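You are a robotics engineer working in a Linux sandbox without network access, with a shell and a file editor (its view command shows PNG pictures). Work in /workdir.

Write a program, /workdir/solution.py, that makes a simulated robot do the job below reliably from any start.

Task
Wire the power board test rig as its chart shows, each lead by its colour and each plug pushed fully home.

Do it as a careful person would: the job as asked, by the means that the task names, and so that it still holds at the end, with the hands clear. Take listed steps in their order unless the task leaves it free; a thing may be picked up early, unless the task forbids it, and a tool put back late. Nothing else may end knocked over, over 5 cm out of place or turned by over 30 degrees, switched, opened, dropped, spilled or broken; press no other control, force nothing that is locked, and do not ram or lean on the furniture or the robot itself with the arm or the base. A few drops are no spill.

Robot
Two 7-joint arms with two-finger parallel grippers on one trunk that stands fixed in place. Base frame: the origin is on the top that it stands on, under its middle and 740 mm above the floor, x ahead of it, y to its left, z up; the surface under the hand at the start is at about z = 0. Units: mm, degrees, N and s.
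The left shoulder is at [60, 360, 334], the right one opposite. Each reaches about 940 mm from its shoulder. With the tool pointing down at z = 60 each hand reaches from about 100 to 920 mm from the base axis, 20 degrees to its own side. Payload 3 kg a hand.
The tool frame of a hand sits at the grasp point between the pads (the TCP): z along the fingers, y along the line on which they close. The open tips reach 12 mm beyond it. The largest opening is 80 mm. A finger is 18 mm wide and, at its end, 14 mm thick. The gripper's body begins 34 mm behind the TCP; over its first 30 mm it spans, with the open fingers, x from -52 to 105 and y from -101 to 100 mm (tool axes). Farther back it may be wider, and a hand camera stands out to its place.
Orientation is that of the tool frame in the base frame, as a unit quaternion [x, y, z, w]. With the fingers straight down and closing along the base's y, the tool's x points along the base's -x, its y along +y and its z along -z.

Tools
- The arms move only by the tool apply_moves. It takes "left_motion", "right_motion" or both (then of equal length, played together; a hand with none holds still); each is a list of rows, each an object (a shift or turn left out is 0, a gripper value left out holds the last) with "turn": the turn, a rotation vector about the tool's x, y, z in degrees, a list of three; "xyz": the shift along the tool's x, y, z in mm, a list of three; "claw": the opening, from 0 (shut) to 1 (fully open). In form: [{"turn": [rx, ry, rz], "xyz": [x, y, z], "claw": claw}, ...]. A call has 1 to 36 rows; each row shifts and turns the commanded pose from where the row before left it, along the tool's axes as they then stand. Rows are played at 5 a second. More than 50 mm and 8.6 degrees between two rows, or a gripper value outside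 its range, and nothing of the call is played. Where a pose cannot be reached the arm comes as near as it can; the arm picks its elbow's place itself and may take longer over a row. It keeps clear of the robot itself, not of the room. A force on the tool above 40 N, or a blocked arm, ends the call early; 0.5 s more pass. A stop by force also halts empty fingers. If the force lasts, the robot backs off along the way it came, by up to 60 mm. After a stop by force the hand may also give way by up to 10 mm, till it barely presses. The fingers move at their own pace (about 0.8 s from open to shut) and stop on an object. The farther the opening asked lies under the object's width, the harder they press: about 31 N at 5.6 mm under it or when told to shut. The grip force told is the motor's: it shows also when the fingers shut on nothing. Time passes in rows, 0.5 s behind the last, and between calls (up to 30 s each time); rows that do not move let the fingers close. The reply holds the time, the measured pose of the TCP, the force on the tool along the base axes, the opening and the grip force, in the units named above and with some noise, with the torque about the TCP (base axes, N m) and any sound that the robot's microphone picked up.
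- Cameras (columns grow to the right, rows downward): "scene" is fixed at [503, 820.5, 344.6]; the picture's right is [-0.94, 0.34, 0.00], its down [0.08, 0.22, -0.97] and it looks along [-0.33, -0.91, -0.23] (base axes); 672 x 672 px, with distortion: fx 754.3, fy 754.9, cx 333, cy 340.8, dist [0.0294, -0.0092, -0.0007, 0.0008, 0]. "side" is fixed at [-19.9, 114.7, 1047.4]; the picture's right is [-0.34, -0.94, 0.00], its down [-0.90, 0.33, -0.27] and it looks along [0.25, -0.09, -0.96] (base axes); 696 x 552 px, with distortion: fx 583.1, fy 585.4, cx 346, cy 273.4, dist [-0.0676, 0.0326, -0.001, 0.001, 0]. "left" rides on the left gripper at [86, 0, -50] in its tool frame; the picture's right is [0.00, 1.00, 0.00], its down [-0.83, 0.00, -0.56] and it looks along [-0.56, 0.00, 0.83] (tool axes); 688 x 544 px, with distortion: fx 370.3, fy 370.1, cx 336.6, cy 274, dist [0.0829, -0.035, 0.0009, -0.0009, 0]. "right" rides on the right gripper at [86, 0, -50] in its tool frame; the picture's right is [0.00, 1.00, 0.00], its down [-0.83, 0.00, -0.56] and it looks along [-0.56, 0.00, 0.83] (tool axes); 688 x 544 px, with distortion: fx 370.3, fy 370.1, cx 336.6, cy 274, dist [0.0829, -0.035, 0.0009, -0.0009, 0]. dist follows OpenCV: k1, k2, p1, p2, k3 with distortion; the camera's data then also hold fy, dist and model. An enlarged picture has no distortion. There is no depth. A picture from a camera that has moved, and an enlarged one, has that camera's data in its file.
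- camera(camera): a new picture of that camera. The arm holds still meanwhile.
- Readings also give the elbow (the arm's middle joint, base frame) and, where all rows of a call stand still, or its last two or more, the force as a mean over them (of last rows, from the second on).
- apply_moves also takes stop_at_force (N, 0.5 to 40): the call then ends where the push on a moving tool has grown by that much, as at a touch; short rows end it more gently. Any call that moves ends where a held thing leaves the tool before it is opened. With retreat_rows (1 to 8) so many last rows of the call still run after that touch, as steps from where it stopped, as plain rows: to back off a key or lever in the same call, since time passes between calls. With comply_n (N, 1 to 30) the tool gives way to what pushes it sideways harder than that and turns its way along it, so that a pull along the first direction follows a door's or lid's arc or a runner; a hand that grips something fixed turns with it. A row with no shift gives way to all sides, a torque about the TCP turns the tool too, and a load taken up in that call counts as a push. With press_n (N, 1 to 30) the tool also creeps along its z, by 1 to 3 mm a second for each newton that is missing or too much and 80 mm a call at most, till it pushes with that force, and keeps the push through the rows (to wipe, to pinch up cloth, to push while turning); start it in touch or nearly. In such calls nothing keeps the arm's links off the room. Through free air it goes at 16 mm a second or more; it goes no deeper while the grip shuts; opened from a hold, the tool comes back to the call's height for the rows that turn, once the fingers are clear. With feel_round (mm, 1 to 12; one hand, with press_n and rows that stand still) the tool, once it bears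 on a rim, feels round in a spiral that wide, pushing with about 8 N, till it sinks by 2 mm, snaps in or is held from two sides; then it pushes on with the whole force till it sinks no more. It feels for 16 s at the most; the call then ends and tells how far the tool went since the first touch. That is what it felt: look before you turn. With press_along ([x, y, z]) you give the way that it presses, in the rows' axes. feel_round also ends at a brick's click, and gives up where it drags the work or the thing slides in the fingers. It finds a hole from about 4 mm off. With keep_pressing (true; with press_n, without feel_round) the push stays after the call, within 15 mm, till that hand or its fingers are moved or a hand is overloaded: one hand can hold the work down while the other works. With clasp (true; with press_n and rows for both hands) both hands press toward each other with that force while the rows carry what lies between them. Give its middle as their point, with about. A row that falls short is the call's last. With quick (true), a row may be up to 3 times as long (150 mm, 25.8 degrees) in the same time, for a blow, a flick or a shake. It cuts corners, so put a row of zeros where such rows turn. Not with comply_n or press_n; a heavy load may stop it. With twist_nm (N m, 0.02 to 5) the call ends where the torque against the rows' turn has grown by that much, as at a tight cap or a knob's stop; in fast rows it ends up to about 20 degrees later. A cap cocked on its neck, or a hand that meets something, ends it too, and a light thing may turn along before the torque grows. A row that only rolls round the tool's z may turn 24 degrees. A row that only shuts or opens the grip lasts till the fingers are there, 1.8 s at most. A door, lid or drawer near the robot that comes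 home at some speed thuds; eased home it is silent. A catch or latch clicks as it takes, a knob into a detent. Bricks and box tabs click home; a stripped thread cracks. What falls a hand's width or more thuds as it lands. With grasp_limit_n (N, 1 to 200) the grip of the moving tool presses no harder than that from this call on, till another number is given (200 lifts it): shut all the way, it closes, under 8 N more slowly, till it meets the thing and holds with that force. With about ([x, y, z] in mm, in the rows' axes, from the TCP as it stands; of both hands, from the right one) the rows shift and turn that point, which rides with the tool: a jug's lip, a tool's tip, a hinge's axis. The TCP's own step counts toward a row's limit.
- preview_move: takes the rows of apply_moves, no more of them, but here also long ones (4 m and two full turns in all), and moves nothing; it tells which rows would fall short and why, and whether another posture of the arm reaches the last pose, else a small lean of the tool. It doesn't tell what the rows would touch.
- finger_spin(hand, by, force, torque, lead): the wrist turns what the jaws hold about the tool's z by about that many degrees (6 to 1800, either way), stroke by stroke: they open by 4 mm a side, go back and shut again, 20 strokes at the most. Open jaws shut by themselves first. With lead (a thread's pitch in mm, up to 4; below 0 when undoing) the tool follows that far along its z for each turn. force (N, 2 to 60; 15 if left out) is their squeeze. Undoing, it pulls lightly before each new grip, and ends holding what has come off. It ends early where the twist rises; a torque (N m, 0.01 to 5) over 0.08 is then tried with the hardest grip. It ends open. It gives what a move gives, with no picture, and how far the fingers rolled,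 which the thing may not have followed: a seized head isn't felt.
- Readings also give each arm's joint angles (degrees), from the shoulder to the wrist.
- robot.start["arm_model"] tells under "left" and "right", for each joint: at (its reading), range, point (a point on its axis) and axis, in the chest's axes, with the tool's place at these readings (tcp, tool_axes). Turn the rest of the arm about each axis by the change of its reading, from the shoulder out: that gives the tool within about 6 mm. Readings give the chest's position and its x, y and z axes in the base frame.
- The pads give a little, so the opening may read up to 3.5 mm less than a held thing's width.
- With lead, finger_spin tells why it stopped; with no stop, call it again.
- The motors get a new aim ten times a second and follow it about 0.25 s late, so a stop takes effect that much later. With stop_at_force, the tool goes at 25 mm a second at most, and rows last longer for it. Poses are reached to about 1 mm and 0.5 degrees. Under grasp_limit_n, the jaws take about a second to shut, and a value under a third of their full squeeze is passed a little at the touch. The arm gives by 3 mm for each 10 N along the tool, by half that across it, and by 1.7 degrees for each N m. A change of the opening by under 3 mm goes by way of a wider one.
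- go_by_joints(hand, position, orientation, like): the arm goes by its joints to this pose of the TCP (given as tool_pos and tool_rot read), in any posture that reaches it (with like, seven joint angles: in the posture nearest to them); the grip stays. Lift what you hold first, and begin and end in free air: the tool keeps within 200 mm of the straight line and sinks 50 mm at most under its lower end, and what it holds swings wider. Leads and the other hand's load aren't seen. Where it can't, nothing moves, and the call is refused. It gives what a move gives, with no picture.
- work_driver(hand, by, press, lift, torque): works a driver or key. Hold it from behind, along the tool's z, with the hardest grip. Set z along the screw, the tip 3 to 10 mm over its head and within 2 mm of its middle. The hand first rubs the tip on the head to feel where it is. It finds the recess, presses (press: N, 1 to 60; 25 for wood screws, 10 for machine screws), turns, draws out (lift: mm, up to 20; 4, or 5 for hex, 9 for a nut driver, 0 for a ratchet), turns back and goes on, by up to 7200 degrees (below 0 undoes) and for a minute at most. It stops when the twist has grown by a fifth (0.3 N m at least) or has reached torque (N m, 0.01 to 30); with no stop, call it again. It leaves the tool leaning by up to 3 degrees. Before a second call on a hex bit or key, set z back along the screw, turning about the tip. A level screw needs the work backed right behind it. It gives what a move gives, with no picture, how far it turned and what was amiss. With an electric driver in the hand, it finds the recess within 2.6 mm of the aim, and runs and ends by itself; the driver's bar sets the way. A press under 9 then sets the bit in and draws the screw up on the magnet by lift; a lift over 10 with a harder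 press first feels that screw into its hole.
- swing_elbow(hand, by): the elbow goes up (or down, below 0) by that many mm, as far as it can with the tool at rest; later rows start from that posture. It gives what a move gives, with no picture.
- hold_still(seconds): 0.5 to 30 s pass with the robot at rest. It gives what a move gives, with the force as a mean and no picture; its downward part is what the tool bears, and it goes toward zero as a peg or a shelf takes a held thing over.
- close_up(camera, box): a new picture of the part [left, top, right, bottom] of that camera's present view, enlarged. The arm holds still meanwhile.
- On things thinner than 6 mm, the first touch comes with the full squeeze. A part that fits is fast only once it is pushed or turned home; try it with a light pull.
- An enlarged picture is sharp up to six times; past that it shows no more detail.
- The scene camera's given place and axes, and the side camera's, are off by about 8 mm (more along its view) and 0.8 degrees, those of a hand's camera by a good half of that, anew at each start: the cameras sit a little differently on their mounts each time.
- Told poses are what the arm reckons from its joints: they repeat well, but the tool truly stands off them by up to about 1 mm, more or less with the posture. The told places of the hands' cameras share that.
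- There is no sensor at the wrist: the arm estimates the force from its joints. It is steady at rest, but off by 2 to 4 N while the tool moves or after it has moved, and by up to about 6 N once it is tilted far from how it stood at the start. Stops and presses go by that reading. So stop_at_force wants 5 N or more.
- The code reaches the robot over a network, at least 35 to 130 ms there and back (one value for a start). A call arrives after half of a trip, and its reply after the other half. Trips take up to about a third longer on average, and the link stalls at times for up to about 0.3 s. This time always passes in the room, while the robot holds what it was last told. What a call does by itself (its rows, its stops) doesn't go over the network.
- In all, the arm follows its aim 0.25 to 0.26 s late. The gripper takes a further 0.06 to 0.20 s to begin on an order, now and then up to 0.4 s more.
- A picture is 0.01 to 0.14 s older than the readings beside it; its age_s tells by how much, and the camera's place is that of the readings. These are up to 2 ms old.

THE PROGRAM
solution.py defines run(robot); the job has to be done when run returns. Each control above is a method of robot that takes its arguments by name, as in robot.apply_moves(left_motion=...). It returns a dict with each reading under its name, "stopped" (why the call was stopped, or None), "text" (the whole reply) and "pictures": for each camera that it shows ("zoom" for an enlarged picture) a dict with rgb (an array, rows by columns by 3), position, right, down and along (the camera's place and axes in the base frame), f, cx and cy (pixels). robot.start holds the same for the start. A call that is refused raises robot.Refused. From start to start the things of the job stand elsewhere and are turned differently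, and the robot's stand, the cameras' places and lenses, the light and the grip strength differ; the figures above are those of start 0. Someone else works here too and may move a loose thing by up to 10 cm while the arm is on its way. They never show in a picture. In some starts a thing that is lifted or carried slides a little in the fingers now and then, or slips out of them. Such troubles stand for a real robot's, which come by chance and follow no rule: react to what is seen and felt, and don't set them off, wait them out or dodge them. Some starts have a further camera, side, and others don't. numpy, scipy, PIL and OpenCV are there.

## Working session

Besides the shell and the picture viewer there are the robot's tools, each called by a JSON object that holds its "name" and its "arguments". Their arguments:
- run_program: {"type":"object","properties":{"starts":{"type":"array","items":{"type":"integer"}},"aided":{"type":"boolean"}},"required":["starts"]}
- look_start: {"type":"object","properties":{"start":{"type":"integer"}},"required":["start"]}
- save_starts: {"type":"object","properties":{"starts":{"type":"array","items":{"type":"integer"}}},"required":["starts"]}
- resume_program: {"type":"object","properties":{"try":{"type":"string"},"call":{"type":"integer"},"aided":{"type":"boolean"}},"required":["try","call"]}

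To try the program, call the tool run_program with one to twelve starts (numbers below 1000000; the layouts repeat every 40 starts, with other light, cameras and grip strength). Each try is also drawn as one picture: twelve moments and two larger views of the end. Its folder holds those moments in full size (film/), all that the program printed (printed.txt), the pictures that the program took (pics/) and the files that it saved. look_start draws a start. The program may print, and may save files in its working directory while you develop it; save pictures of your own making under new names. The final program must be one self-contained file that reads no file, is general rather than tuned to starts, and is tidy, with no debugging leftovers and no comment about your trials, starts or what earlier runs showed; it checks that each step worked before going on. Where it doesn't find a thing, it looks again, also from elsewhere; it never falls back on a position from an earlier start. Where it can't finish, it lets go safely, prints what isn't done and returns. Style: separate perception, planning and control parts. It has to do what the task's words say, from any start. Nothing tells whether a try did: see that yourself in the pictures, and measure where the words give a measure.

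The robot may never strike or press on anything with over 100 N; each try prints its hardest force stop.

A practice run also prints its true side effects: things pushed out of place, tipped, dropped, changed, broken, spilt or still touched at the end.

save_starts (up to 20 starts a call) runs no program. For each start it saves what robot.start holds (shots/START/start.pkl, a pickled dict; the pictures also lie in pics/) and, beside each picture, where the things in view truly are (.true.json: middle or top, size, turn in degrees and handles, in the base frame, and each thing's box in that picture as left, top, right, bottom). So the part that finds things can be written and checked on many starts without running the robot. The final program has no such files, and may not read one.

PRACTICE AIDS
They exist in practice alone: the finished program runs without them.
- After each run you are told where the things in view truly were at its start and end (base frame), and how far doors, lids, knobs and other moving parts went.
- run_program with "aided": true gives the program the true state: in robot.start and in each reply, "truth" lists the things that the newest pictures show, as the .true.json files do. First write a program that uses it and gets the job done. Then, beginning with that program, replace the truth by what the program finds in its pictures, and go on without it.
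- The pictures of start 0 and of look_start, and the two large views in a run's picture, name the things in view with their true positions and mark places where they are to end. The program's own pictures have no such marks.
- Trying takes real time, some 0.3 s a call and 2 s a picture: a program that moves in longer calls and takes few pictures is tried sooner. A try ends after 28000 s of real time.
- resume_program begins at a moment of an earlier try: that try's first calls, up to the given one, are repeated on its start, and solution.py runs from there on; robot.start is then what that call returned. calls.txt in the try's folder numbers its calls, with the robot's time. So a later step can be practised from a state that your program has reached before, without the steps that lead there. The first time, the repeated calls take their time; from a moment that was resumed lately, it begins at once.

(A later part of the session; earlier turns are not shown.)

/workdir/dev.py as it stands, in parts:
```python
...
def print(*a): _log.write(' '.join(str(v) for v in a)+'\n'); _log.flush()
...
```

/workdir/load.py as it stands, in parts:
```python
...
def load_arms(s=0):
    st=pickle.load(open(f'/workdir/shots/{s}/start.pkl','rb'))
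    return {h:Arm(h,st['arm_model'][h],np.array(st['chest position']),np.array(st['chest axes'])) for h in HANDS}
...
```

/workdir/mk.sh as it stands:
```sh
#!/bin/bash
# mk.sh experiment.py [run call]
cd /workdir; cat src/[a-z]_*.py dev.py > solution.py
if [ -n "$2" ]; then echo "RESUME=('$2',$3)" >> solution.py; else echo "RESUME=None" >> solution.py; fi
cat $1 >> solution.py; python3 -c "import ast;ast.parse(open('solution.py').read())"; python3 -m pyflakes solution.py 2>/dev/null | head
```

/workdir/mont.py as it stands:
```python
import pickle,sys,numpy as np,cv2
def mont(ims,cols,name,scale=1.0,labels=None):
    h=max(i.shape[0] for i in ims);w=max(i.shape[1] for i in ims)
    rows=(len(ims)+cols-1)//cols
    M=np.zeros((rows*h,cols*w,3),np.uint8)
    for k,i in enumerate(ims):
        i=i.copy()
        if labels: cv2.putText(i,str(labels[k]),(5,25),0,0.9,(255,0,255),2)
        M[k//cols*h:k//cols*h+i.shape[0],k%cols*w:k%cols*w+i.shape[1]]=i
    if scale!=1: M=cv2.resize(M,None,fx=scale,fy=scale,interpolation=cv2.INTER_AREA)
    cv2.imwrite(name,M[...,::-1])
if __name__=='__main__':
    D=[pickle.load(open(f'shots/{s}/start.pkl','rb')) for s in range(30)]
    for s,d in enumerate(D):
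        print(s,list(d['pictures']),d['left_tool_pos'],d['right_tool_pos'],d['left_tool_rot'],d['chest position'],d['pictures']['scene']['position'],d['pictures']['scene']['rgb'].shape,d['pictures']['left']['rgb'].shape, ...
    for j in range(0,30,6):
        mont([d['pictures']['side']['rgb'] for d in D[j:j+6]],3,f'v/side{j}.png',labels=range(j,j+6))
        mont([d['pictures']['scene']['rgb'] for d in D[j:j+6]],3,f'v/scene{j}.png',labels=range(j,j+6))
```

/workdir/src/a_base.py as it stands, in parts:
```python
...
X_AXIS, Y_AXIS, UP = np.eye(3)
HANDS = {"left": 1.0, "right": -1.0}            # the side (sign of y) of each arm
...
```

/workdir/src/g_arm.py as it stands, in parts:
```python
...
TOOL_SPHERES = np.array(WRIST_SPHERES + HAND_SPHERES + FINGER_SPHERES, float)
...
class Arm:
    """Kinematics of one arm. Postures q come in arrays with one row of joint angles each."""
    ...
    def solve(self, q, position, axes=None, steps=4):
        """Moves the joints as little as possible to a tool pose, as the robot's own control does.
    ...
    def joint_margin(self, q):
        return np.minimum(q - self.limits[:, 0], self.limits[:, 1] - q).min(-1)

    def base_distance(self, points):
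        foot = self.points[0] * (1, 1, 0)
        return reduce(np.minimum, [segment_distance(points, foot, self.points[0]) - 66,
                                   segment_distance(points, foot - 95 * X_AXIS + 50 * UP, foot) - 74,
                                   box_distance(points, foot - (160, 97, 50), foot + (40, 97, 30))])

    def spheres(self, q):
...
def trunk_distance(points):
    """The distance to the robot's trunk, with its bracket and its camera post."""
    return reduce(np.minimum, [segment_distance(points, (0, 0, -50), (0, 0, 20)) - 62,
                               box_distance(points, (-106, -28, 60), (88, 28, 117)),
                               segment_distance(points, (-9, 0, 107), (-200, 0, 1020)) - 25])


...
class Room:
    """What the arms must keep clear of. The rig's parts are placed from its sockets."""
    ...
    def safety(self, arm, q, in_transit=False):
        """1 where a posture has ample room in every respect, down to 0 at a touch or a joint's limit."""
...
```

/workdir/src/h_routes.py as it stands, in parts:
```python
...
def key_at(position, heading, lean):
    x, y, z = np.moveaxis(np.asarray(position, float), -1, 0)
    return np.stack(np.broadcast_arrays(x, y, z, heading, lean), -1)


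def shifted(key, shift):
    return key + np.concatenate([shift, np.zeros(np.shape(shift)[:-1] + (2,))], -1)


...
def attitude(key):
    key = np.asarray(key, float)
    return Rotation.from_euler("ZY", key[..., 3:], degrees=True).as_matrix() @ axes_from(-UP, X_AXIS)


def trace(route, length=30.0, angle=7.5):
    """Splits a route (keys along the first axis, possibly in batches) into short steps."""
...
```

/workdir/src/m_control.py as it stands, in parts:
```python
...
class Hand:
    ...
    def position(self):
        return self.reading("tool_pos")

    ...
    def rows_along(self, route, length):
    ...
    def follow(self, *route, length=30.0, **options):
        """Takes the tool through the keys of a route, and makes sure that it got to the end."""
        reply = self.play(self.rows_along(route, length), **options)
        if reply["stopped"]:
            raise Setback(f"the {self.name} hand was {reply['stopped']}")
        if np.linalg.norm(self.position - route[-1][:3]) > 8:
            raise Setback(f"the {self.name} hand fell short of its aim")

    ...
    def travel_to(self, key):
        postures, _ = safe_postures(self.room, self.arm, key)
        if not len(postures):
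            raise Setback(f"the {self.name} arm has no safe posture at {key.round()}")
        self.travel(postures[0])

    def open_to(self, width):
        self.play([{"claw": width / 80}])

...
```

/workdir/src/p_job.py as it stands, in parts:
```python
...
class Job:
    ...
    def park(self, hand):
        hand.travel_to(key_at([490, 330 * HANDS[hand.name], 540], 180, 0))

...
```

```bash
cd /workdir && cat src/n_skills.py src/p_job.py dev.py e2.py e3.py
```

```text
# ---- Taking hold and letting go ------------------------------------------------------

NARROW = 17.0                                   # the opening with which the fingers go down among the leads
FULL_GRIP, PIVOT_GRIP = 200.0, 10.0             # N
SNAG = 18.0                                     # N: more than it takes to brush a cable aside


def look_closely(hand, plan, place):
    """Goes through the plan's two lookouts; gives what they show round a place, the nearer sight first."""
    grid = level_grid(place[0] + np.array([-70, 70]), place[1] + np.array([-70, 70]), place[2], MAP_STEP)
    hand.open_to(NARROW)
    hand.travel(plan.posture)
    first = hand.look()
    hand.follow(*plan.approach[1:3])
    return [Sight(view, grid, hand.room.solid_distance) for view in (hand.look(), first)]


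def come_down(hand, key, force):
    """Lowers the fingers to a key; gives how far above it they met something."""
    hand.follow(shifted(key, 18 * UP))
    hand.play(hand.rows_along([key], 3.0), stop_at_force=force)
    return hand.position[2] - key[2]


def take_hold(hand, grasp, widths):
    """Goes down to a grasp and shuts the fingers on something whose width lies in a range."""
    if come_down(hand, grasp, 14) > 5:
        raise Setback("the fingers came down on something")
    hand.grip(FULL_GRIP)
    make_sure_of_hold(hand, widths)


def make_sure_of_hold(hand, widths=BARREL_WIDTHS):
    if not widths[0] < hand.opening < widths[1]:
        raise Setback(f"the fingers stand {hand.opening:.1f} mm apart, which is not what they should hold")


def withdraw(hand):
    """Lets go, and rises clear of the cables. Where one lies across the hand, it ducks out towards the robot."""
    hand.open_to(NARROW + 3)
    for _ in range(4):
        if hand.position[2] > HOVER_Z - 10:
            return
        if not hand.play(hand.rows_along([hover(hand.key)], 15.0), stop_at_force=10)["stopped"]:
            return
        aside = shifted(hand.key, -35 * X_AXIS - 12 * UP * (hand.position[2] > 95))
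        if hand.room.tool_safety(aside) > SAFE:
            hand.play(hand.rows_along([aside], 8.0), stop_at_force=SNAG)


# ---- Moving a plug on the table ------------------------------------------------------

def find_hold(hand, errand):
    sights = look_closely(hand, errand.plan, errand.hold.middle)
    hold, clearness = fit_rod(sights, errand.colour, errand.hold)
    print('rod',errand.hold,hold,clearness)
    if clearness < 0.35:
        raise Setback(f"the {errand.colour} lead is not where it was seen")
    return hold


def drag(hand, errand):
    hold, plan = find_hold(hand, errand), errand.plan
    grasp = rod_grasp(hold, plan.grasp[3] + hold.heading - errand.hold.heading, plan.grasp[4])
    shift = (plan.onward[-1] - plan.grasp)[:3] * (1, 1, 0)
    hand.vet(shifted(grasp, 60 * UP), grasp, *stroke_keys("drag", grasp, shift))
    if abs(np.sin(np.radians(grasp[3] - hold.heading))) > 0.2:
        hand.open_to(26 + 2 * hold.radius)
    hand.follow(shifted(grasp, 60 * UP))
    take_hold(hand, grasp, BARREL_WIDTHS if hold.radius == PLUG_RADIUS else CABLE_WIDTHS)
    hand.follow(*stroke_keys("drag", hand.key, shift), length=10, stop_at_force=12)


def rake(hand, errand):
    grasp = rake_key(hand.room, find_hold(hand, errand), errand.plan.grasp[4])
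    shift = (errand.plan.onward[-1] - errand.plan.grasp)[:3]
    hand.vet(shifted(grasp, 60 * UP), grasp, shifted(grasp, shift))
    hand.open_to(6)
    hand.follow(shifted(grasp, 60 * UP), shifted(grasp, 45 * UP))
    hand.follow(shifted(grasp, 18 * UP), length=5, stop_at_force=12)
    if come_down(hand, grasp, 6) > 13:
        raise Setback("the fingers came down on something")
    hand.follow(shifted(hand.key, shift + (grasp[2] - hand.position[2]).clip(-2, 0) * UP), length=5, stop_at_force=SNAG)
    hand.follow(shifted(hand.key, 25 * UP))


# ---- Plugging in ---------------------------------------------------------------------

def pick_up(hand, errand):
    """Takes the errand's plug off the table; gives it as it is held."""
    sights = look_closely(hand, errand.plan, errand.plug.front)
    near = [plug for plug in spot_plugs(sights[:1], errand.colour)
            if np.linalg.norm(plug.front - errand.plug.front) < 22 and plug.direction @ errand.plug.direction > 0.8]
    plug, quality = fit_plug(sights, errand.colour, (near + [errand.plug])[0])
    print('fit',len(near),plug.front,plug.direction*100,quality,'truth',dev_truth(hand,errand.colour,plug))
    if quality < 0.35:
        raise Setback(f"the {errand.colour} plug is not where it was seen")
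    grasp = plug_grasp(plug, errand.plan.grasp[4])
    hand.vet(shifted(grasp, 60 * UP), grasp)
    hand.follow(shifted(grasp, 60 * UP))
    take_hold(hand, grasp, BARREL_WIDTHS)
    held = plug.in_frame(hand.position, hand.axes)
    hand.follow(shifted(hand.key, LIFT), length=10, stop_at_force=SNAG)
    return Plug(held.front * (1, 0, 1), unit(held.direction * (1, 0, 1)))


def touch_wall(hand, held, wall):
    """Moves the pin up to the wall; gives the plug as that shows it to be held."""
    hinge, reach = hinge_of(held)
    direction = hand.axes @ held.direction

    def slid():
        return (wall[0] - (hand.position + hand.axes @ hinge)[0]) / direction[0] - reach - 1.5

    for _ in range(4):
        if slid() < -12:
            break
        ahead = shifted(hand.key, (slid() + 13) * X_AXIS)
        if hand.play(hand.rows_along([ahead], 1.5), stop_at_force=5)["stopped"] and slid() < 8:
            print('slid',slid())
            return Plug(held.front + slid() * held.direction, held.direction)
    raise Setback("the pin did not meet the instrument's front")


def stand_upright(hand, held, wall):
    """Rolls the held plug upright against the wall; gives it as then held."""
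    held = touch_wall(hand, held, wall)
    keys, upright = pivot_keys(held, wall, hand.key[3], 12)
    hand.grip(PIVOT_GRIP)
    hand.follow(*keys, length=2.5)
    hand.grip(FULL_GRIP)
    make_sure_of_hold(hand)
    return upright


def snapped(reply):
    return "snap" in str(reply.get("heard"))


def find_hole(hand, held, socket):
    """Takes the upright plug from the wall to the socket and feels it in; tells whether it snapped home."""
    seated = seated_key(held, socket, hand.key[3])
    hand.follow(*socket_route(hand.key, seated), shifted(seated, (PIN_LENGTH + 3) * UP), length=6, stop_at_force=SNAG)
    make_sure_of_hold(hand)
    reply = hand.play([{}] * 3, press_n=20, feel_round=6, press_along=(hand.axes.T @ -UP).tolist())
    print('insert',hand.position-seated[:3],reply.get('heard'),reply['stopped'])
    if hand.position[2] > seated[2] + PIN_LENGTH - 5 and not snapped(reply):
        raise Setback("the pin did not find the hole")
    return snapped(reply)


def push_home(hand, socket):
    """Takes a new, square hold of a plug that stands in its socket and pushes it down."""
    hand.open_to(NARROW)
    grasp = key_at(socket + 28 * UP, hand.key[3], -6)
    hand.follow(grasp, length=4)
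    hand.grip(FULL_GRIP)
    make_sure_of_hold(hand)
    reply = hand.play(hand.rows_along([shifted(grasp, -16 * UP)], 1.5), stop_at_force=24)
    print('push',hand.position-grasp[:3],reply.get('heard'),reply['stopped'])
    if not snapped(reply) and not reply["stopped"]:
        raise Setback("the plug did not go home")


def put_back(hand, passed):
    """Takes a held plug back through the keys that it came by, and sets it down."""
    if hand.position[0] > hand.room.front_x - 45:
        hand.follow(shifted(hand.key, max(0.0, 105 - hand.position[2]) * UP - 4 * X_AXIS), length=10)
    hand.follow(*passed[::-1], length=15)
    hand.play(hand.rows_along([shifted(passed[0], 4 * UP - LIFT)], 4.0), stop_at_force=6)


def plug_in(hand, errand):
    socket = hand.sockets[errand.socket]
    held = pick_up(hand, errand)
    passed = [hand.key]
    try:
        onward = plugging_keys(held, socket)
        carry = best_carry(hand.room, hand.arm, hand.room.resting[hand.name][None], passed[0], onward, errand.tether)
        if not carry:
            raise Setback("there is no way to the socket from here")
        for key in carry[1][1:]:
            hand.follow(key, length=10, stop_at_force=SNAG)
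            passed.append(key)
        hand.follow(passed[-1] + onward[1] - onward[0], length=10, stop_at_force=SNAG)
        make_sure_of_hold(hand)
        dev_note(hand,errand.colour,'at wall')
        held = stand_upright(hand, held, socket - WALL_TO_SOCKET * X_AXIS)
        dev_note(hand,errand.colour,'upright')
        if not find_hole(hand, held, socket):
            push_home(hand, socket)
    except Setback:
        if hand.opening > 1:
            put_back(hand, passed)
        raise


# ======================================================================================
# The job
# ======================================================================================

class Job:
    def __init__(self, robot):
        self.link = Link(robot)
        self.room = Room(make_arms(robot.start))
        self.hands = {name: Hand(self.link, self.room, name) for name in HANDS}
        self.progress = None

    def park(self, hand):
        hand.travel_to(key_at([490, 330 * HANDS[hand.name], 540], 180, 0))

    def get_ready(self):
        for hand in self.hands.values():
            raised = shifted(hand.key, max(0, 400 - hand.position[2]) * UP)
            hand.follow(raised, key_at([470, raised[1], 480], *raised[3:]), length=48)
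        for hand in self.hands.values():
            self.park(hand)
        centre = np.array([330, 0, PANEL_Z])
        found = []
        for hand in self.hands.values():
            hand.travel_to(viewpoint(centre, 180, -15, 450))
            views = [hand.look()]
            rings = find_rings(views[0])
            centre = (rings.max(0) + rings.min(0)) / 2
            if not found:
                self.room.place_rig(rings)
            keys = [viewpoint(centre, *view) for view in ((135, -20, 380), (180, -40, 410), (225, -20, 380))]
            for key in keys + [key_at([centre[0] + 50, centre[1], 380], 180, 0)]:
                hand.travel_to(key)
                views.append(hand.look())
            hand.mount, hand.sockets = calibrate(views)
            found.append(hand.sockets)
            self.room.place_rig(np.mean(found, 0))
            wiring = read_chart(views[-1], hand.sockets)
            self.park(hand)
        self.progress = Progress(np.mean(found, 0), wiring)

    def survey(self, hand):
        grid = level_grid((-70, self.room.front_x - 2), (-470, 450), PLUG_RADIUS, MAP_STEP)
        hand.open_to(NARROW)
        sights = []
        for y in sorted((150, -180), key=lambda y: y * HANDS[hand.name]):
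            hand.travel_to(viewpoint(np.array([self.room.front_x - 90, y, 0]), 180, -35, 380))
            sights.append(Sight(hand.look(), grid, self.room.solid_distance))
        self.park(hand)
        return Survey(sights)

    def carry_out(self, errand):
        hand, progress = self.hands[errand.plan.hand], self.progress
        place = errand.hold.middle if errand.hold else errand.plug.point(GRASP_BACK)
        progress.tried.append((errand.kind, errand.colour, hand.name, place))
        try:
            {"plug": plug_in, "drag": drag, "rake": rake}[errand.kind](hand, errand)
            if errand.kind == "plug":
                progress.seated.add(errand.socket)
                self.room.plugged.append(progress.sockets[errand.socket])
        except Setback as setback:
            print('SETBACK',setback)
        withdraw(hand)
        dev_note(hand,errand.colour,'done')

    def work(self):
        hand = self.hands["right"]
        while len(self.progress.seated) < SOCKET_COUNT and len(self.progress.tried) < 30:
            dev_checkpoint(self)
            errand = Chooser(self.room, self.progress, self.survey(hand)).next_errand()
            if not errand:
                break
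            print('DO',errand.colour,dev_errand(errand))
            hand = self.hands[errand.plan.hand]
            self.carry_out(errand)

# ---- development only
import builtins, pickle, time as _time, os, traceback
np.set_printoptions(precision=1, suppress=True, linewidth=200)
_log=open('log.txt','a')
def print(*a): _log.write(' '.join(str(v) for v in a)+'\n'); _log.flush()
def make_arms(st):
    if 'arm_model' not in st: st=pickle.load(open('/workdir/shots/0/start.pkl','rb'))
    return {h:Arm(h,st['arm_model'][h],np.array(st['chest position']),np.array(st['chest axes'])) for h in HANDS}
_call=Link.call
def _logged(self,control,**k):
    self.n=getattr(self,'n',0)+1; t=_time.time()
    try: o=_call(self,control,**k)
    except Setback as e: print('  #%d'%self.n,control,'REFUSED',e,k); raise
    h=k.get('hand') or k.get('camera') or ('left' if 'left_motion' in k else 'right')
    if control in('camera','close_up'):
        pickle.dump({a:b for a,b in o.items() if a in('pictures','truth')},open('p%d.pkl'%self.n,'wb'))
        print('  #%d'%self.n,control,h); return o
    ex={a:b for a,b in k.items() if a in('stop_at_force','press_n','feel_round','grasp_limit_n')}
    print('  #%d'%self.n,control[:5],h[0],len(k.get(h+'_motion',[])),ex or '',o[h+'_tool_pos'],'q',np.round(o[h+'_joint angles']).astype(int),'F',o[h+'_ft_force'],'w',o[h+'_opening'],o.get('heard',''),(o['stopped'] or '')[:70],'t',o['clock'],'dt %.0f'%(_time.time()-t))
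    return o
Link.call=_logged
def true_plugs(o,c):
    T=o.get('truth',[]); T=T if isinstance(T,list) else T['things']
    return [t for t in T if t['name']==c+' banana plug']
def dev_truth(hand,colour,plug):
    T=true_plugs(hand.link.readings,colour)
    if not T: return None
    t=min(T,key=lambda t:np.linalg.norm(t['centre']-plug.point(7)))
    return plug.point(7)-t['centre'],round(float((bearing(plug.direction)-t['yaw'])%180-90),1),t['tilt']
def dev_note(hand,colour,what):
    if 'truth' in hand.link.readings:
        hand.look(); print(what,[(t['centre'],t['yaw'],t['tilt']) for t in true_plugs(hand.link.readings,colour)])
def dev_checkpoint(job):
    st={k:v for k,v in vars(job).items() if k not in('link','room','hands')}
    st['_hands']={h:{k:v for k,v in vars(hand).items() if k not in('link','room','arm')} for h,hand in job.hands.items()}
    st['_room']={k:v for k,v in vars(job.room).items() if k not in('arms','resting')}
    st['progress']=vars(job.progress)
    pickle.dump(st,open('state%d.pkl'%job.link.n,'wb')); print('CHECKPOINT',job.link.n,sorted(job.progress.seated),'t',job.link.readings['clock'],'cpu %.0f'%_time.process_time())
def dev_restore(job,run,n):
    st=pickle.load(open(f'/workdir/runs/{run}/state{n}.pkl','rb')); job.link.n=n
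    for h,v in st.pop('_hands').items(): vars(job.hands[h]).update(v)
    vars(job.room).update(st.pop('_room')); job.progress=Progress(None,None); vars(job.progress).update(st.pop('progress')); vars(job).update(st)
def guarded(f):
    def run(robot):
        try: f(robot)
        except Exception: print(traceback.format_exc()); builtins.print('EXC',traceback.format_exc().splitlines()[-1])
    return run
def dev_errand(e):
    return e and f"{e.kind} {e.plan.hand} m {e.merit:.2f}/{e.plan.merit:.2f} plug {e.plug.front[:2].round()} s {e.socket} at {e.plan.approach[-1].round()} to {e.plan.onward[-1].round()}"
@guarded
def run(robot):
    job=Job(robot)
    if RESUME: dev_restore(job,*RESUME)
    else: job.get_ready()
    job.work()
@guarded
def run(robot):
    link=Link(robot); room=Room(make_arms(robot.start)); H={h:Hand(link,room,h) for h in HANDS}; link.n=207
    st=pickle.load(open('/workdir/runs/017_start6/state207.pkl','rb')); S=st['sockets']; room.place_rig(S)
    for h in H: vars(H[h]).update(st['_hands'][h])
    park=lambda hand: hand.travel_to(key_at([490, 330 * HANDS[hand.name], 540], 180, 0))
    hand=H['left']; hand.travel_to(key_at([400,200,400],180,0)); park(hand)
    hand=H['right']; hand.open_to(80)
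    for y,lean in ((150,10),(-40,10),(-200,10),(150,25)):
        hand.travel_to(viewpoint(np.array([358,y,55.]),180,lean,340)); hand.look(); hand.look([344-115,274-90,344+115,274+90])
    hand.open_to(17)
    for x,y,hd in ((250,310,-80),(250,250,-120),(260,360,-90),(200,200,-90),(230,250,-60)):
        k=key_at([x+60,y,225],hd,0)
        try: hand.travel_to(k)
        except Setback as e: print(e); continue
        for z in (13,60,110,160):
            rows=hand.rows_along([key_at([x+60,y,z],hd,0)],50); R=hand.axes
            n=len(rows); rows+=[{'xyz':(R.T@[-5,0,0]).tolist()}]*26
            o=robot.preview_move(right_motion=rows); print('PROBE',x+60,y,hd,z,n,o['text'][:330])
```

```bash
cd /workdir && ls runs/020_start6 runs/020_start6/*.pkl && cat runs/020_start6/log.txt | cut -c1-200 | tail -30; cat vw.py; nproc; free -g
```

```text
runs/020_start6/p213.pkl
runs/020_start6/p214.pkl
runs/020_start6/p216.pkl
runs/020_start6/p217.pkl

runs/020_start6:
calls.txt
film
film.png
log.txt
p213.pkl
p214.pkl
p216.pkl
p217.pkl
pics
printed.txt
solution.py
  #208 go_by l 0  [400.0, 199.8, 399.9] q [-95  51 135 138 -34  84  57] F [0.2, -1.7, -2.8] w 17.1   t 343.5 dt 4
  #209 go_by l 0  [489.9, 330.2, 540.2] q [-94  48 130 108 -35 104  37] F [-0.6, -2.3, -3.1] w 17.1   t 345.2 dt 2
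  #210 apply r 1  [489.8, -329.8, 539.6] q [ 32 -24 -21 110  -8  92  12] F [0.7, -1.3, -0.9] w 79.8   t 346.7 dt 2
  #211 go_by r 0  [451.1, -39.2, 407.2] q [ 61 -11 -18 120 -10  70  47] F [-0.3, -0.5, -2.1] w 79.8   t 349.1 dt 2
  #212 go_by r 0  [213.9, 149.3, 263.9] q [ 85   1 -10 129 -13  48  84] F [1.9, -0.6, -1.0] w 79.8   t 350.9 dt 2
  #213 camera right
  #214 close_up right
  #215 go_by r 0  [213.8, -40.1, 264.2] q [ 42 -35  27 161   8  46  60] F [-0.6, 0.8, -0.7] w 79.8   t 354.1 dt 3
  #216 camera right
  #217 close_up right
Traceback (most recent call last):
  File "solution.py", line 1650, in run
    try: f(robot)
         ~^^^^^^^
  File "solution.py", line 1665, in run
    hand.travel_to(viewpoint(np.array([358,y,55.]),180,lean,340)); hand.look(); hand.look([344-115,274-90,344+115,274+90])
    ~~~~~~~~~~~~~~^^^^^^^^^^^^^^^^^^^^^^^^^^^^^^^^^^^^^^^^^^^^^^^
  File "solution.py", line 1319, in travel_to
    raise Setback(f"the {self.name} arm has no safe posture at {key.round()}")
<run_path>.Setback: the right arm has no safe posture at [ 214. -200.  264.  180.   10.]

import sys,pickle,cv2,numpy as np
from mont import mont
d=sys.argv[1]; cols=int(sys.argv[2]); ims=[]
for n in sys.argv[3:]:
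    if n.endswith('.png'): ims.append(cv2.imread(f'{d}/{n}')[...,::-1])
    else: ims.append(list(pickle.load(open(f'{d}/{n}.pkl','rb'))['pictures'].values())[0]['rgb'])
mont(ims,cols,'v/a.png',labels=sys.argv[3:])
2
               total        used        free      shared  buff/cache   available
Mem:               3           0           3           0           0           3
Swap:              0           0           0
```

```bash
cd /workdir && rm -f v/a.png; python3 vw.py runs/020_start6 2 p213 p214 p216 p217; python3 - <<'E'
import pickle,numpy as np
np.set_printoptions(precision=1,suppress=True)
o=pickle.load(open('runs/020_start6/p213.pkl','rb'))
T=o['truth']; T=T if isinstance(T,list) else T['things']
for t in T:
    if 'plug' in t['name']: print(t['name'],t['centre'],t['tilt'])
E
```

```text
red banana plug [358.0, 232.0, 55.0] 0
red banana plug [199.0, 68.0, 6.0] 90
yellow banana plug [358.0, 66.0, 54.0] 1
yellow banana plug [229.0, -92.0, 6.0] 90
black banana plug [358.0, 188.0, 54.0] 0
black banana plug [250.0, -135.0, 6.0] 90
blue banana plug [205.0, -11.0, 7.0] 79
blue banana plug [357.0, -189.0, 56.0] 3
green banana plug [278.0, -29.0, 6.0] 89
green banana plug [359.0, -234.0, 55.0] 2
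```

View /workdir/v/a.png

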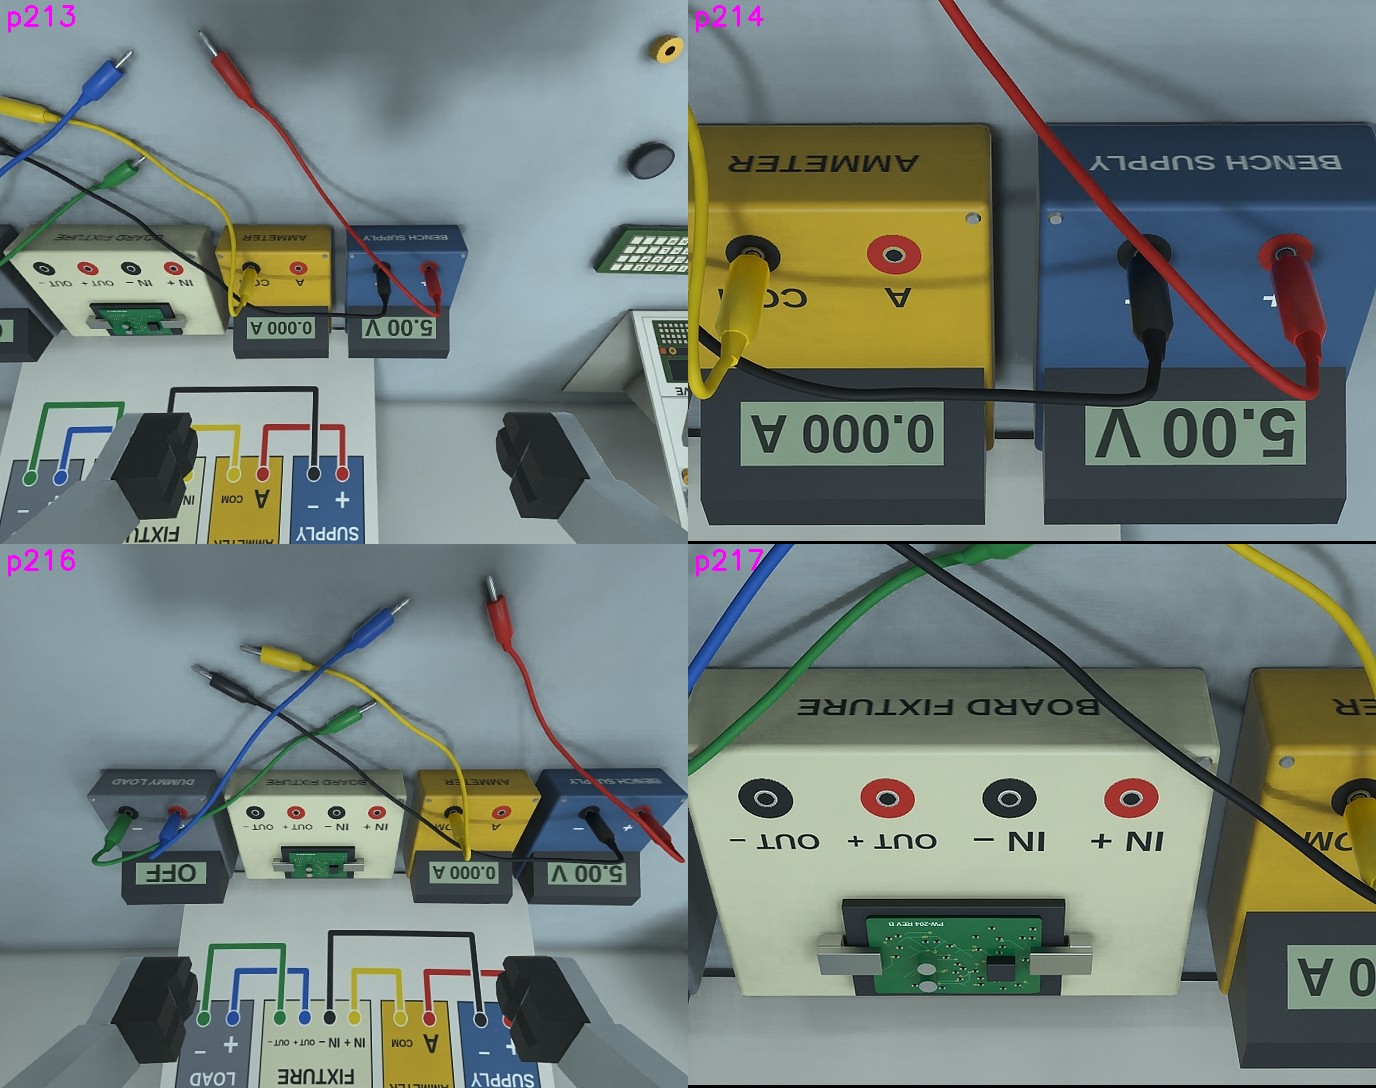

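```bash
cd /workdir && df -h . | tail -1; du -sh runs/019* ; ls runs/019*/pics | head -6; ls runs/019*/pics | wc -l; grep CHECKPOINT runs/019*/log.txt | tail -2; cat runs/019*/pics/$(ls runs/019*/pics | grep json | sed -n 5p) | head -c 700; echo; cat > e3.py <<'E'
@guarded
def run(robot):
    job=Job(robot); H=job.hands
    for hand in H.values():
        raised = shifted(hand.key, max(0, 400 - hand.position[2]) * UP)
        hand.follow(raised, key_at([470, raised[1], 480], *raised[3:]), length=48)
    for hand in H.values(): job.park(hand)
    job.room.row_x=356
    hand=H['right']; hand.open_to(17); out=[]
    for x,y,hd in ((250,310,-80),(250,250,-120),(260,360,-90),(200,200,-90),(230,250,-60),(250,330,0),(250,330,-150)):
        k=key_at([x+40,y,225],hd,0)
        try: hand.travel_to(k)
        except Setback as e: print(e); continue
        for z in (13,60,110):
            rows=hand.rows_along([key_at([x+40,y,z],hd,0)],50); R=hand.axes
            n=len(rows); rows+=[{'xyz':(R.T@[-5,0,0]).tolist()}]*(36-n)
            o=robot.preview_move(right_motion=rows); print('PROBE',x+40,y,hd,z,n,hand.room.resting['right'].round(),{k:v for k,v in o.items() if k not in('pictures','truth') and not k.startswith(('left','right','chest'))})
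E
./mk.sh e3.py
```

```text
/dev/vda        252G  2.6G   79G   4% /
226M	runs/019_start9
000_left.json
000_left.png
000_right.json
000_right.png
000_scene.json
000_scene.png
304
CHECKPOINT 581 [0, 1, 3, 4, 5, 6, 7, 8, 9] t 1042.2 cpu 38
CHECKPOINT 597 [0, 1, 3, 4, 5, 6, 7, 8, 9] t 1068.5 cpu 40
{"position": [181.0, -1.0, 467.9], "right": [-0.0004, 1.0, 0.0007], "down": [0.9449, 0.0001, 0.3274], "along": [0.3274, 0.0008, -0.9449], "f": 370.3, "cx": 336.6, "cy": 274.0, "fy": 370.1, "dist": [0.0829, -0.035, 0.0009, -0.0009, 0], "model": "radial", "age_s": 0.03}
```

{"name": "run_program", "arguments": {"starts": [6]}}

```text
start 6: the program ran to its end; ended at 31 s after 36 calls; force stops 0; side effects: none; picture: runs/021_start6/film.png
truly, at the start (base frame, mm): red test lead middle [177.0, -2.0, 2.0]; red banana plug middle [189.0, 149.0, 6.0], turned -3.0 degrees; red banana plug middle [160.0, -151.0, 6.0], turned -5.0 degrees; yellow test lead middle [244.0, 90.0, 2.0]; yellow banana plug middle [262.0, 241.0, 6.0], turned -12.0 degrees; yellow banana plug middle [227.0, -61.0, 6.0], turned -12.0 degrees; black test lead middle [266.0, -17.0, 3.0]; black banana plug middle [300.0, 186.0, 6.0], turned -11.0 degrees; black banana plug middle [241.0, -219.0, 6.0], turned 0.0 degrees; blue test lead middle [187.0, -48.0, 3.0]; blue banana plug middle [156.0, 101.0, 6.0], turned 2.0 degrees; blue banana plug middle [204.0, -197.0, 6.0], turned -6.0 degrees; green test lead middle [276.0, -58.0, 3.0]; green banana plug middle [271.0, 93.0, 6.0], turned -85.0 degrees; green banana plug middle [277.0, -210.0, 6.0], turned -9.0 degrees; wiring chart middle [594.0, -19.0, 133.0], turned -91.0 degrees
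truly, at the end (base frame, mm): red test lead middle [177.0, -2.0, 2.0]; red banana plug middle [189.0, 149.0, 6.0], turned -3.0 degrees; red banana plug middle [160.0, -151.0, 6.0], turned -5.0 degrees; yellow test lead middle [244.0, 90.0, 2.0]; yellow banana plug middle [262.0, 241.0, 6.0], turned -12.0 degrees; yellow banana plug middle [227.0, -61.0, 6.0], turned -12.0 degrees; black test lead middle [266.0, -17.0, 3.0]; black banana plug middle [300.0, 186.0, 6.0], turned -11.0 degrees; black banana plug middle [241.0, -219.0, 6.0], turned 0.0 degrees; blue test lead middle [187.0, -48.0, 3.0]; blue banana plug middle [156.0, 101.0, 6.0], turned 2.0 degrees; blue banana plug middle [204.0, -197.0, 6.0], turned -6.0 degrees; green test lead middle [276.0, -58.0, 3.0]; green banana plug middle [271.0, 93.0, 6.0], turned -85.0 degrees; green banana plug middle [277.0, -210.0, 6.0], turned -9.0 degrees; round speaker middle [272.0, 400.0, 6.0], turned -90.0 degrees
```

```bash
cd /workdir && grep -v '^  #' runs/021_start6/log.txt | cut -c1-520 | head -8;  grep -v '^  #' runs/021_start6/log.txt | sed 's/{.*text.:/ /' | cut -c1-260 | tail -16
```

```text
PROBE 290 310 -80 13 5 [ 65.  34.   8.  85.  -5.  60. -26.] {'stopped': None, 'text': "right hand would fall short: row 14, 15, 16, 17, 18, 19, 20, 21, 22, 23, 24, 25, 26, 27, 28, 29, 30, 31, 32, 33, 34, 35, 36 (row 14: the arm would meet the robot's body; short by 5.0 mm and 0.0 degrees; no clear posture reaches the last pose from here)"}
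PROBE 290 310 -80 60 4 [ 65.  34.   8.  85.  -5.  60. -26.] {'stopped': None, 'text': "right hand would fall short: row 13, 14, 15, 16, 17, 18, 19, 20, 21, 22, 23, 24, 25, 26, 27, 28, 29, 30, 31, 32, 33, 34, 35, 36 (row 13: the arm would meet the robot's body; short by 5.0 mm and 0.0 degrees; no clear posture reaches the last pose from here)"}
PROBE 290 310 -80 110 3 [ 65.  34.   8.  85.  -5.  60. -26.] {'stopped': None, 'text': 'right hand would fall short: row 13, 14, 15, 16, 17, 18, 19, 20, 21, 22, 23, 24, 25, 26, 27, 28, 29, 30, 31, 32, 33, 34, 35, 36 (row 13: the arm would meet the other arm; short by 5.0 mm and 0.0 degrees; no clear posture reaches the last pose from here)'}
PROBE 290 250 -120 13 5 [ 65.  24.   5. 102.  -3.  54.  11.] {'stopped': None, 'text': "right hand would fall short: row 17, 18, 19, 20, 21, 22, 23, 24, 25, 26, 27, 28, 29, 30, 31, 32, 33, 34, 35, 36 (row 17: the arm would meet the robot's body; short by 5.0 mm and 0.0 degrees; no clear posture reaches the last pose from here)"}
PROBE 290 250 -120 60 4 [ 65.  24.   5. 102.  -3.  54.  11.] {'stopped': None, 'text': "right hand would fall short: row 16, 17, 18, 19, 20, 21, 22, 23, 24, 25, 26, 27, 28, 29, 30, 31, 32, 33, 34, 35, 36 (row 16: the arm would meet the robot's body; short by 5.0 mm and 0.0 degrees; no clear posture reaches the last pose from here)"}
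PROBE 290 250 -120 110 3 [ 65.  24.   5. 102.  -3.  54.  11.] {'stopped': None, 'text': "right hand would fall short: row 16, 17, 18, 19, 20, 21, 22, 23, 24, 25, 26, 27, 28, 29, 30, 31, 32, 33, 34, 35, 36 (row 16: the arm would meet the robot's body; short by 4.0 mm and 0.0 degrees; no clear posture reaches the last pose from here)"}
PROBE 300 360 -90 13 5 [ 65.  46.  10.  66.  -8.  69. -15.] {'stopped': None, 'text': "right hand would fall short: row 13, 14, 15, 16, 17, 18, 19, 20, 21, 22, 23, 24, 25, 26, 27, 28, 29, 30, 31, 32, 33, 34, 35, 36 (row 13: the arm would meet the robot's body; short by 5.0 mm and 0.0 degrees; no clear posture reaches the last pose from here)"}
PROBE 300 360 -90 60 4 [ 65.  46.  10.  66.  -8.  69. -15.] {'stopped': None, 'text': "right hand would fall short: row 12, 13, 14, 15, 16, 17, 18, 19, 20, 21, 22, 23, 24, 25, 26, 27, 28, 29, 30, 31, 32, 33, 34, 35, 36 (row 12: the arm would meet the robot's body; short by 5.0 mm and 0.0 degrees; no clear posture reaches the last pose from here)"}
PROBE 290 250 -120 110 3 [ 65.  24.   5. 102.  -3.  54.  11.]   "right hand would fall short: row 16, 17, 18, 19, 20, 21, 22, 23, 24, 25, 26, 27, 28, 29, 30, 31, 32, 33, 34, 35, 36 (row 16: the arm would meet the robot's body; short by 4.0 mm and 0.0 degrees; 
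PROBE 300 360 -90 13 5 [ 65.  46.  10.  66.  -8.  69. -15.]   "right hand would fall short: row 13, 14, 15, 16, 17, 18, 19, 20, 21, 22, 23, 24, 25, 26, 27, 28, 29, 30, 31, 32, 33, 34, 35, 36 (row 13: the arm would meet the robot's body; short by 5.0 mm and 0.0
PROBE 300 360 -90 60 4 [ 65.  46.  10.  66.  -8.  69. -15.]   "right hand would fall short: row 12, 13, 14, 15, 16, 17, 18, 19, 20, 21, 22, 23, 24, 25, 26, 27, 28, 29, 30, 31, 32, 33, 34, 35, 36 (row 12: the arm would meet the robot's body; short by 5.0 mm and
PROBE 300 360 -90 110 3 [ 65.  46.  10.  66.  -8.  69. -15.]   'right hand would fall short: row 12, 13, 14, 15, 16, 17, 18, 19, 20, 21, 22, 23, 24, 25, 26, 27, 28, 29, 30, 31, 32, 33, 34, 35, 36 (row 12: the arm would meet the other arm; short by 4.0 mm and 0
PROBE 240 200 -90 13 5 [ 59.  14.  13. 117.  -4.  49. -15.]   'every row is in reach', 'every row is in reach': ''}
PROBE 240 200 -90 60 4 [ 59.  14.  13. 117.  -4.  49. -15.]   'right hand would fall short: row 33, 34, 35, 36 (row 33: the arm would meet the other arm; short by 5.0 mm and 0.0 degrees; no clear posture reaches the last pose from here; it does with the tool t
PROBE 240 200 -90 110 3 [ 59.  14.  13. 117.  -4.  49. -15.]   'right hand would fall short: row 29, 30, 31, 32, 33, 34, 35, 36 (row 29: the arm would meet the other arm; short by 5.0 mm and 0.0 degrees; no clear posture reaches the last pose from here; it doe
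PROBE 270 250 -60 13 5 [ 62.  23.  10. 103.  -5.  54. -46.]   "right hand would fall short: row 25, 26, 27, 28, 29, 30, 31, 32, 33, 34, 35, 36 (row 25: the arm would meet the robot's body; short by 5.0 mm and 0.0 degrees; no clear posture reaches the last pose
PROBE 270 250 -60 60 4 [ 62.  23.  10. 103.  -5.  54. -46.]   "right hand would fall short: row 24, 25, 26, 27, 28, 29, 30, 31, 32, 33, 34, 35, 36 (row 24: the arm would meet the robot's body; short by 5.0 mm and 0.0 degrees; no clear posture reaches the last 
PROBE 270 250 -60 110 3 [ 62.  23.  10. 103.  -5.  54. -46.]   'right hand would fall short: row 29, 30, 31, 32, 33, 34, 35, 36 (row 29: the arm would meet the other arm; short by 5.0 mm and 0.0 degrees; no clear posture reaches the last pose from here; it doe
PROBE 290 330 0 13 5 [  62.   39.   13.   78.   -9.   64. -104.]   "right hand would fall short: row 21, 22, 23, 24, 25, 26, 27, 28, 29, 30, 31, 32, 33, 34, 35, 36 (row 21: the arm would meet the robot's body; short by 4.0 mm and 0.0 degrees; no clear posture 
PROBE 290 330 0 60 4 [  62.   39.   13.   78.   -9.   64. -104.]   'right hand would fall short: row 20, 21, 22, 23, 24, 25, 26, 27, 28, 29, 30, 31, 32, 33, 34, 35, 36 (row 20: the arm would meet the other arm; short by 4.0 mm and 0.0 degrees; no clear posture
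PROBE 290 330 0 110 3 [  62.   39.   13.   78.   -9.   64. -104.]   'right hand would fall short: row 26, 27, 28, 29, 30, 31, 32, 33, 34, 35, 36 (row 26: the arm would meet the other arm; short by 5.0 mm and 0.0 degrees; no clear posture reaches the last pose 
PROBE 290 330 -150 13 5 [65. 38.  9. 79. -6. 63. 45.]   "right hand would fall short: row 17, 18, 19, 20, 21, 22, 23, 24, 25, 26, 27, 28, 29, 30, 31, 32, 33, 34, 35, 36 (row 17: the arm would meet the robot's body; short by 4.0 mm and 0.0 degrees; no clear pos
PROBE 290 330 -150 60 4 [65. 38.  9. 79. -6. 63. 45.]   "right hand would fall short: row 16, 17, 18, 19, 20, 21, 22, 23, 24, 25, 26, 27, 28, 29, 30, 31, 32, 33, 34, 35, 36 (row 16: the arm would meet the robot's body; short by 4.0 mm and 0.0 degrees; no clear
PROBE 290 330 -150 110 3 [65. 38.  9. 79. -6. 63. 45.]   "right hand would fall short: row 20, 21, 22, 23, 24, 25, 26, 27, 28, 29, 30, 31, 32, 33, 34, 35, 36 (row 20: the arm would meet the robot's body; short by 4.0 mm and 0.0 degrees; no clear posture reache
```

```bash
cd /workdir && cat load.py | head -20; cat > t6.py <<'E'
from load import *
import re,pickle
st=pickle.load(open('shots/6/start.pkl','rb'))
A={h:Arm(h,st['arm_model'][h],np.array(st['chest position']),np.array(st['chest axes'])) for h in HANDS}
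print(A['left'].points[0])
for l in open('runs/021_start6/log.txt'):
    if not l.startswith('PROBE'): continue
    x,y,hd,z,n=map(int,l.split()[1:6]); m=re.search(r'\(row (\d+): the arm would meet (.*?);',l)
    if not m: continue
    xs=x-5*(int(m[1])-n-0.5); k=key_at([xs,y,z],hd,0)
    c=k[:3]+TOOL_SPHERES[:,:3]@attitude(k).T; g=A['left'].base_distance(c)-TOOL_SPHERES[:,3]; i=g.argmin()
    d=np.linalg.norm(c[:,:2]-A['left'].points[0][:2],axis=1)-TOOL_SPHERES[:,3]; j=d.argmin()
    print(xs,y,z,hd,m[2],'gap %.0f'%g[i],c[i].round(),'axis %.0f'%d[j],c[j].round())
E
python3 t6.py
```

```text
import glob,pickle,time,sys
for f in sorted(glob.glob('/workdir/src/[a-z]_*.py')): exec(compile(open(f).read(),f,'exec'))
np.set_printoptions(precision=2, suppress=True, linewidth=190)
def load_arms(s=0):
    st=pickle.load(open(f'/workdir/shots/{s}/start.pkl','rb'))
    return {h:Arm(h,st['arm_model'][h],np.array(st['chest position']),np.array(st['chest axes'])) for h in HANDS}
SY=np.array([232.3,188.2,110,65.8,-5.3,-43.4,-81.4,-119.5,-190.5,-234.6])
def mksock(x,dy): return np.c_[np.full(10,x),SY+dy,np.full(10,42.3)]
def why(room,arm,q,in_transit=False):
    q=np.atleast_2d(q); c,r=arm.spheres(q); wanted=np.full(len(r),30.0); wanted[HAND]=20 if in_transit else 6
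    nm=['up']*5+['elb']*2+['fore']*6+['wr']*7+['body']*27+['box']*4+['cam']*2+['fing']*8
    T={}
    f=((room.furniture_distance(c,in_transit)-r)/wanted)[0]; T['furn:'+nm[f.argmin()]]=f.min()
    g=((trunk_distance(c)-r)[0]-6)/24; T['trunk:'+nm[g.argmin()]]=g.min()
    for o in room.arms.values():
        g=((o.base_distance(c)-r)[0]-6)/24
        if o is arm: g[:FOREARM.start]=9
        T[('own' if o is arm else 'other')+'base:'+nm[g.argmin()]]=g.min()
        if o is not arm:
            oc,orr=o.spheres(room.resting[o.name]); g=(sphere_gaps(c,r,oc[0],orr)[0]-16)/24; T['otherarm:'+nm[g.argmin()]]=g.min()
[ 59.76 360.12 333.9 ]
247.5 310 13 -80 the robot's body gap 34 [154. 306.  56.] axis 100 [154. 306.  56.]
247.5 310 60 -80 the robot's body gap 34 [154. 306. 103.] axis 100 [154. 306. 103.]
242.5 310 110 -80 the other arm gap 29 [149. 306. 153.] axis 95 [149. 306. 153.]
232.5 250 13 -120 the robot's body gap 34 [168. 288.  91.] axis 100 [168. 288.  91.]
232.5 250 60 -120 the robot's body gap 34 [168. 288. 138.] axis 100 [168. 288. 138.]
227.5 250 110 -120 the robot's body gap 30 [163. 288. 188.] axis 96 [163. 288. 188.]
262.5 360 13 -90 the robot's body gap 32 [188. 360.  91.] axis 98 [188. 360.  91.]
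262.5 360 60 -90 the robot's body gap 32 [188. 360. 138.] axis 98 [188. 360. 138.]
257.5 360 110 -90 the other arm gap 27 [182. 360. 188.] axis 93 [182. 360. 188.]
97.5 200 60 -90 the other arm gap 44 [ 86. 247. 110.] axis 110 [ 86. 247. 110.]
112.5 200 110 -90 the other arm gap 49 [101. 247. 160.] axis 115 [101. 247. 160.]
172.5 250 13 -60 the robot's body gap 35 [118. 232.  56.] axis 103 [139. 285.  63.]
172.5 250 60 -60 the robot's body gap 37 [139. 285. 110.] axis 103 [139. 285. 110.]
142.5 250 110 -60 the other arm gap 18 [109. 285. 160.] axis 84 [109. 285. 160.]
212.5 330 13 0 the robot's body gap 35 [166. 341.  63.] axis 101 [166. 341.  63.]
212.5 330 60 0 the other arm gap 35 [166. 341. 110.] axis 101 [166. 341. 110.]
177.5 330 110 0 the other arm gap 1 [130. 341. 160.] axis 67 [130. 341. 160.]
232.5 330 13 -150 the robot's body gap 36 [155. 286.  79.] axis 102 [155. 286.  79.]
232.5 330 60 -150 the robot's body gap 36 [155. 286. 126.] axis 102 [155. 286. 126.]
207.5 330 110 -150 the robot's body gap 18 [130. 286. 176.] axis 84 [130. 286. 176.]
```

```bash
cd /workdir && cat > e3.py <<'E'
@guarded
def run(robot):
    job=Job(robot); H=job.hands
    for hand in H.values():
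        raised = shifted(hand.key, max(0, 400 - hand.position[2]) * UP)
        hand.follow(raised, key_at([470, raised[1], 480], *raised[3:]), length=48)
    for hand in H.values(): job.park(hand)
    job.room.row_x=356
    hand=H['right']; hand.open_to(17); out=[]
    for x,y,hd in ((230,0,180),(230,0,90),(230,0,-90),(230,0,0),(230,70,-90),(230,-70,90),(230,-70,-90),(260,-300,90),(260,-360,90),(260,-250,-90),(260,-250,120),(260,-330,180),(230,-200,90),(230,-200,-90)):
        k=key_at([x+40,y,225],hd,0)
        try: hand.travel_to(k)
        except Setback as e: print(e); continue
        for z in (13,70):
            rows=hand.rows_along([key_at([x+40,y,z],hd,0)],50); R=hand.axes
            n=len(rows); rows+=[{'xyz':(R.T@[-6,0,0]).tolist()}]*(36-n)
            o=robot.preview_move(right_motion=rows); print('PROBE',x+40,y,hd,z,n,*hand.room.resting['right'],o['text'])
E
./mk.sh e3.py
cat > t6.py <<'E'
from load import *
import re,pickle
A=load_arms(6); room=Room(A); room.row_x=356; room.resting['left']=np.array([-32,-24,21,110,8,92,-12.])
for l in open('runs/022_start6/log.txt'):
    if l.startswith('the'): print(l.strip())
    if not l.startswith('PROBE'): continue
    x,y,hd,z,n=map(int,l.split()[1:6]); q=np.array(l.split()[6:13],float); m=re.search(r'\(row (\d+): (.*?);',l)
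    xs=x-6*((int(m[1]) if m else 36)-n-0.5); k=key_at([xs,y,z],hd,0)
    for key in trace([key_at([x,y,225],hd,0),key_at([x,y,z],hd,0),k],20): q=A['right'].solve(q,key[:3],attitude(key))[0]
    c,r=A['right'].spheres(q)
    print(xs,y,z,hd,m and m[2],'trunk %.0f own %.0f'%((trunk_distance(c)-r).min(),(A['right'].base_distance(c)-r)[:,7:].min()),'jm %.0f'%A['right'].joint_margin(q)[0],'safety %.2f'%room.safety(A['right'],q)[0])
E
```

```text
(no output)
```

{"name": "run_program", "arguments": {"starts": [6]}}

```text
start 6: the program ran to its end; ended at 50 s after 40 calls; force stops 0; side effects: none; picture: runs/022_start6/film.png
truly, at the start (base frame, mm): red test lead middle [177.0, -2.0, 2.0]; red banana plug middle [189.0, 149.0, 6.0], turned -3.0 degrees; red banana plug middle [160.0, -151.0, 6.0], turned -5.0 degrees; yellow test lead middle [244.0, 90.0, 2.0]; yellow banana plug middle [262.0, 241.0, 6.0], turned -12.0 degrees; yellow banana plug middle [227.0, -61.0, 6.0], turned -12.0 degrees; black test lead middle [266.0, -17.0, 3.0]; black banana plug middle [300.0, 186.0, 6.0], turned -11.0 degrees; black banana plug middle [241.0, -219.0, 6.0], turned 0.0 degrees; blue test lead middle [187.0, -48.0, 3.0]; blue banana plug middle [156.0, 101.0, 6.0], turned 2.0 degrees; blue banana plug middle [204.0, -197.0, 6.0], turned -6.0 degrees; green test lead middle [276.0, -58.0, 3.0]; green banana plug middle [271.0, 93.0, 6.0], turned -85.0 degrees; green banana plug middle [277.0, -210.0, 6.0], turned -9.0 degrees; wiring chart middle [594.0, -19.0, 133.0], turned -91.0 degrees
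truly, at the end (base frame, mm): red test lead middle [177.0, -2.0, 2.0]; red banana plug middle [189.0, 149.0, 6.0], turned -3.0 degrees; red banana plug middle [160.0, -151.0, 6.0], turned -5.0 degrees; yellow test lead middle [244.0, 90.0, 2.0]; yellow banana plug middle [262.0, 241.0, 6.0], turned -12.0 degrees; yellow banana plug middle [227.0, -61.0, 6.0], turned -12.0 degrees; black test lead middle [266.0, -17.0, 3.0]; black banana plug middle [300.0, 186.0, 6.0], turned -11.0 degrees; black banana plug middle [241.0, -219.0, 6.0], turned 0.0 degrees; blue test lead middle [187.0, -48.0, 3.0]; blue banana plug middle [156.0, 101.0, 6.0], turned 2.0 degrees; blue banana plug middle [204.0, -197.0, 6.0], turned -6.0 degrees; green test lead middle [276.0, -58.0, 3.0]; green banana plug middle [271.0, 93.0, 6.0], turned -85.0 degrees; green banana plug middle [277.0, -210.0, 6.0], turned -9.0 degrees; wiring chart middle [594.0, -19.0, 133.0], turned -91.0 degrees
```

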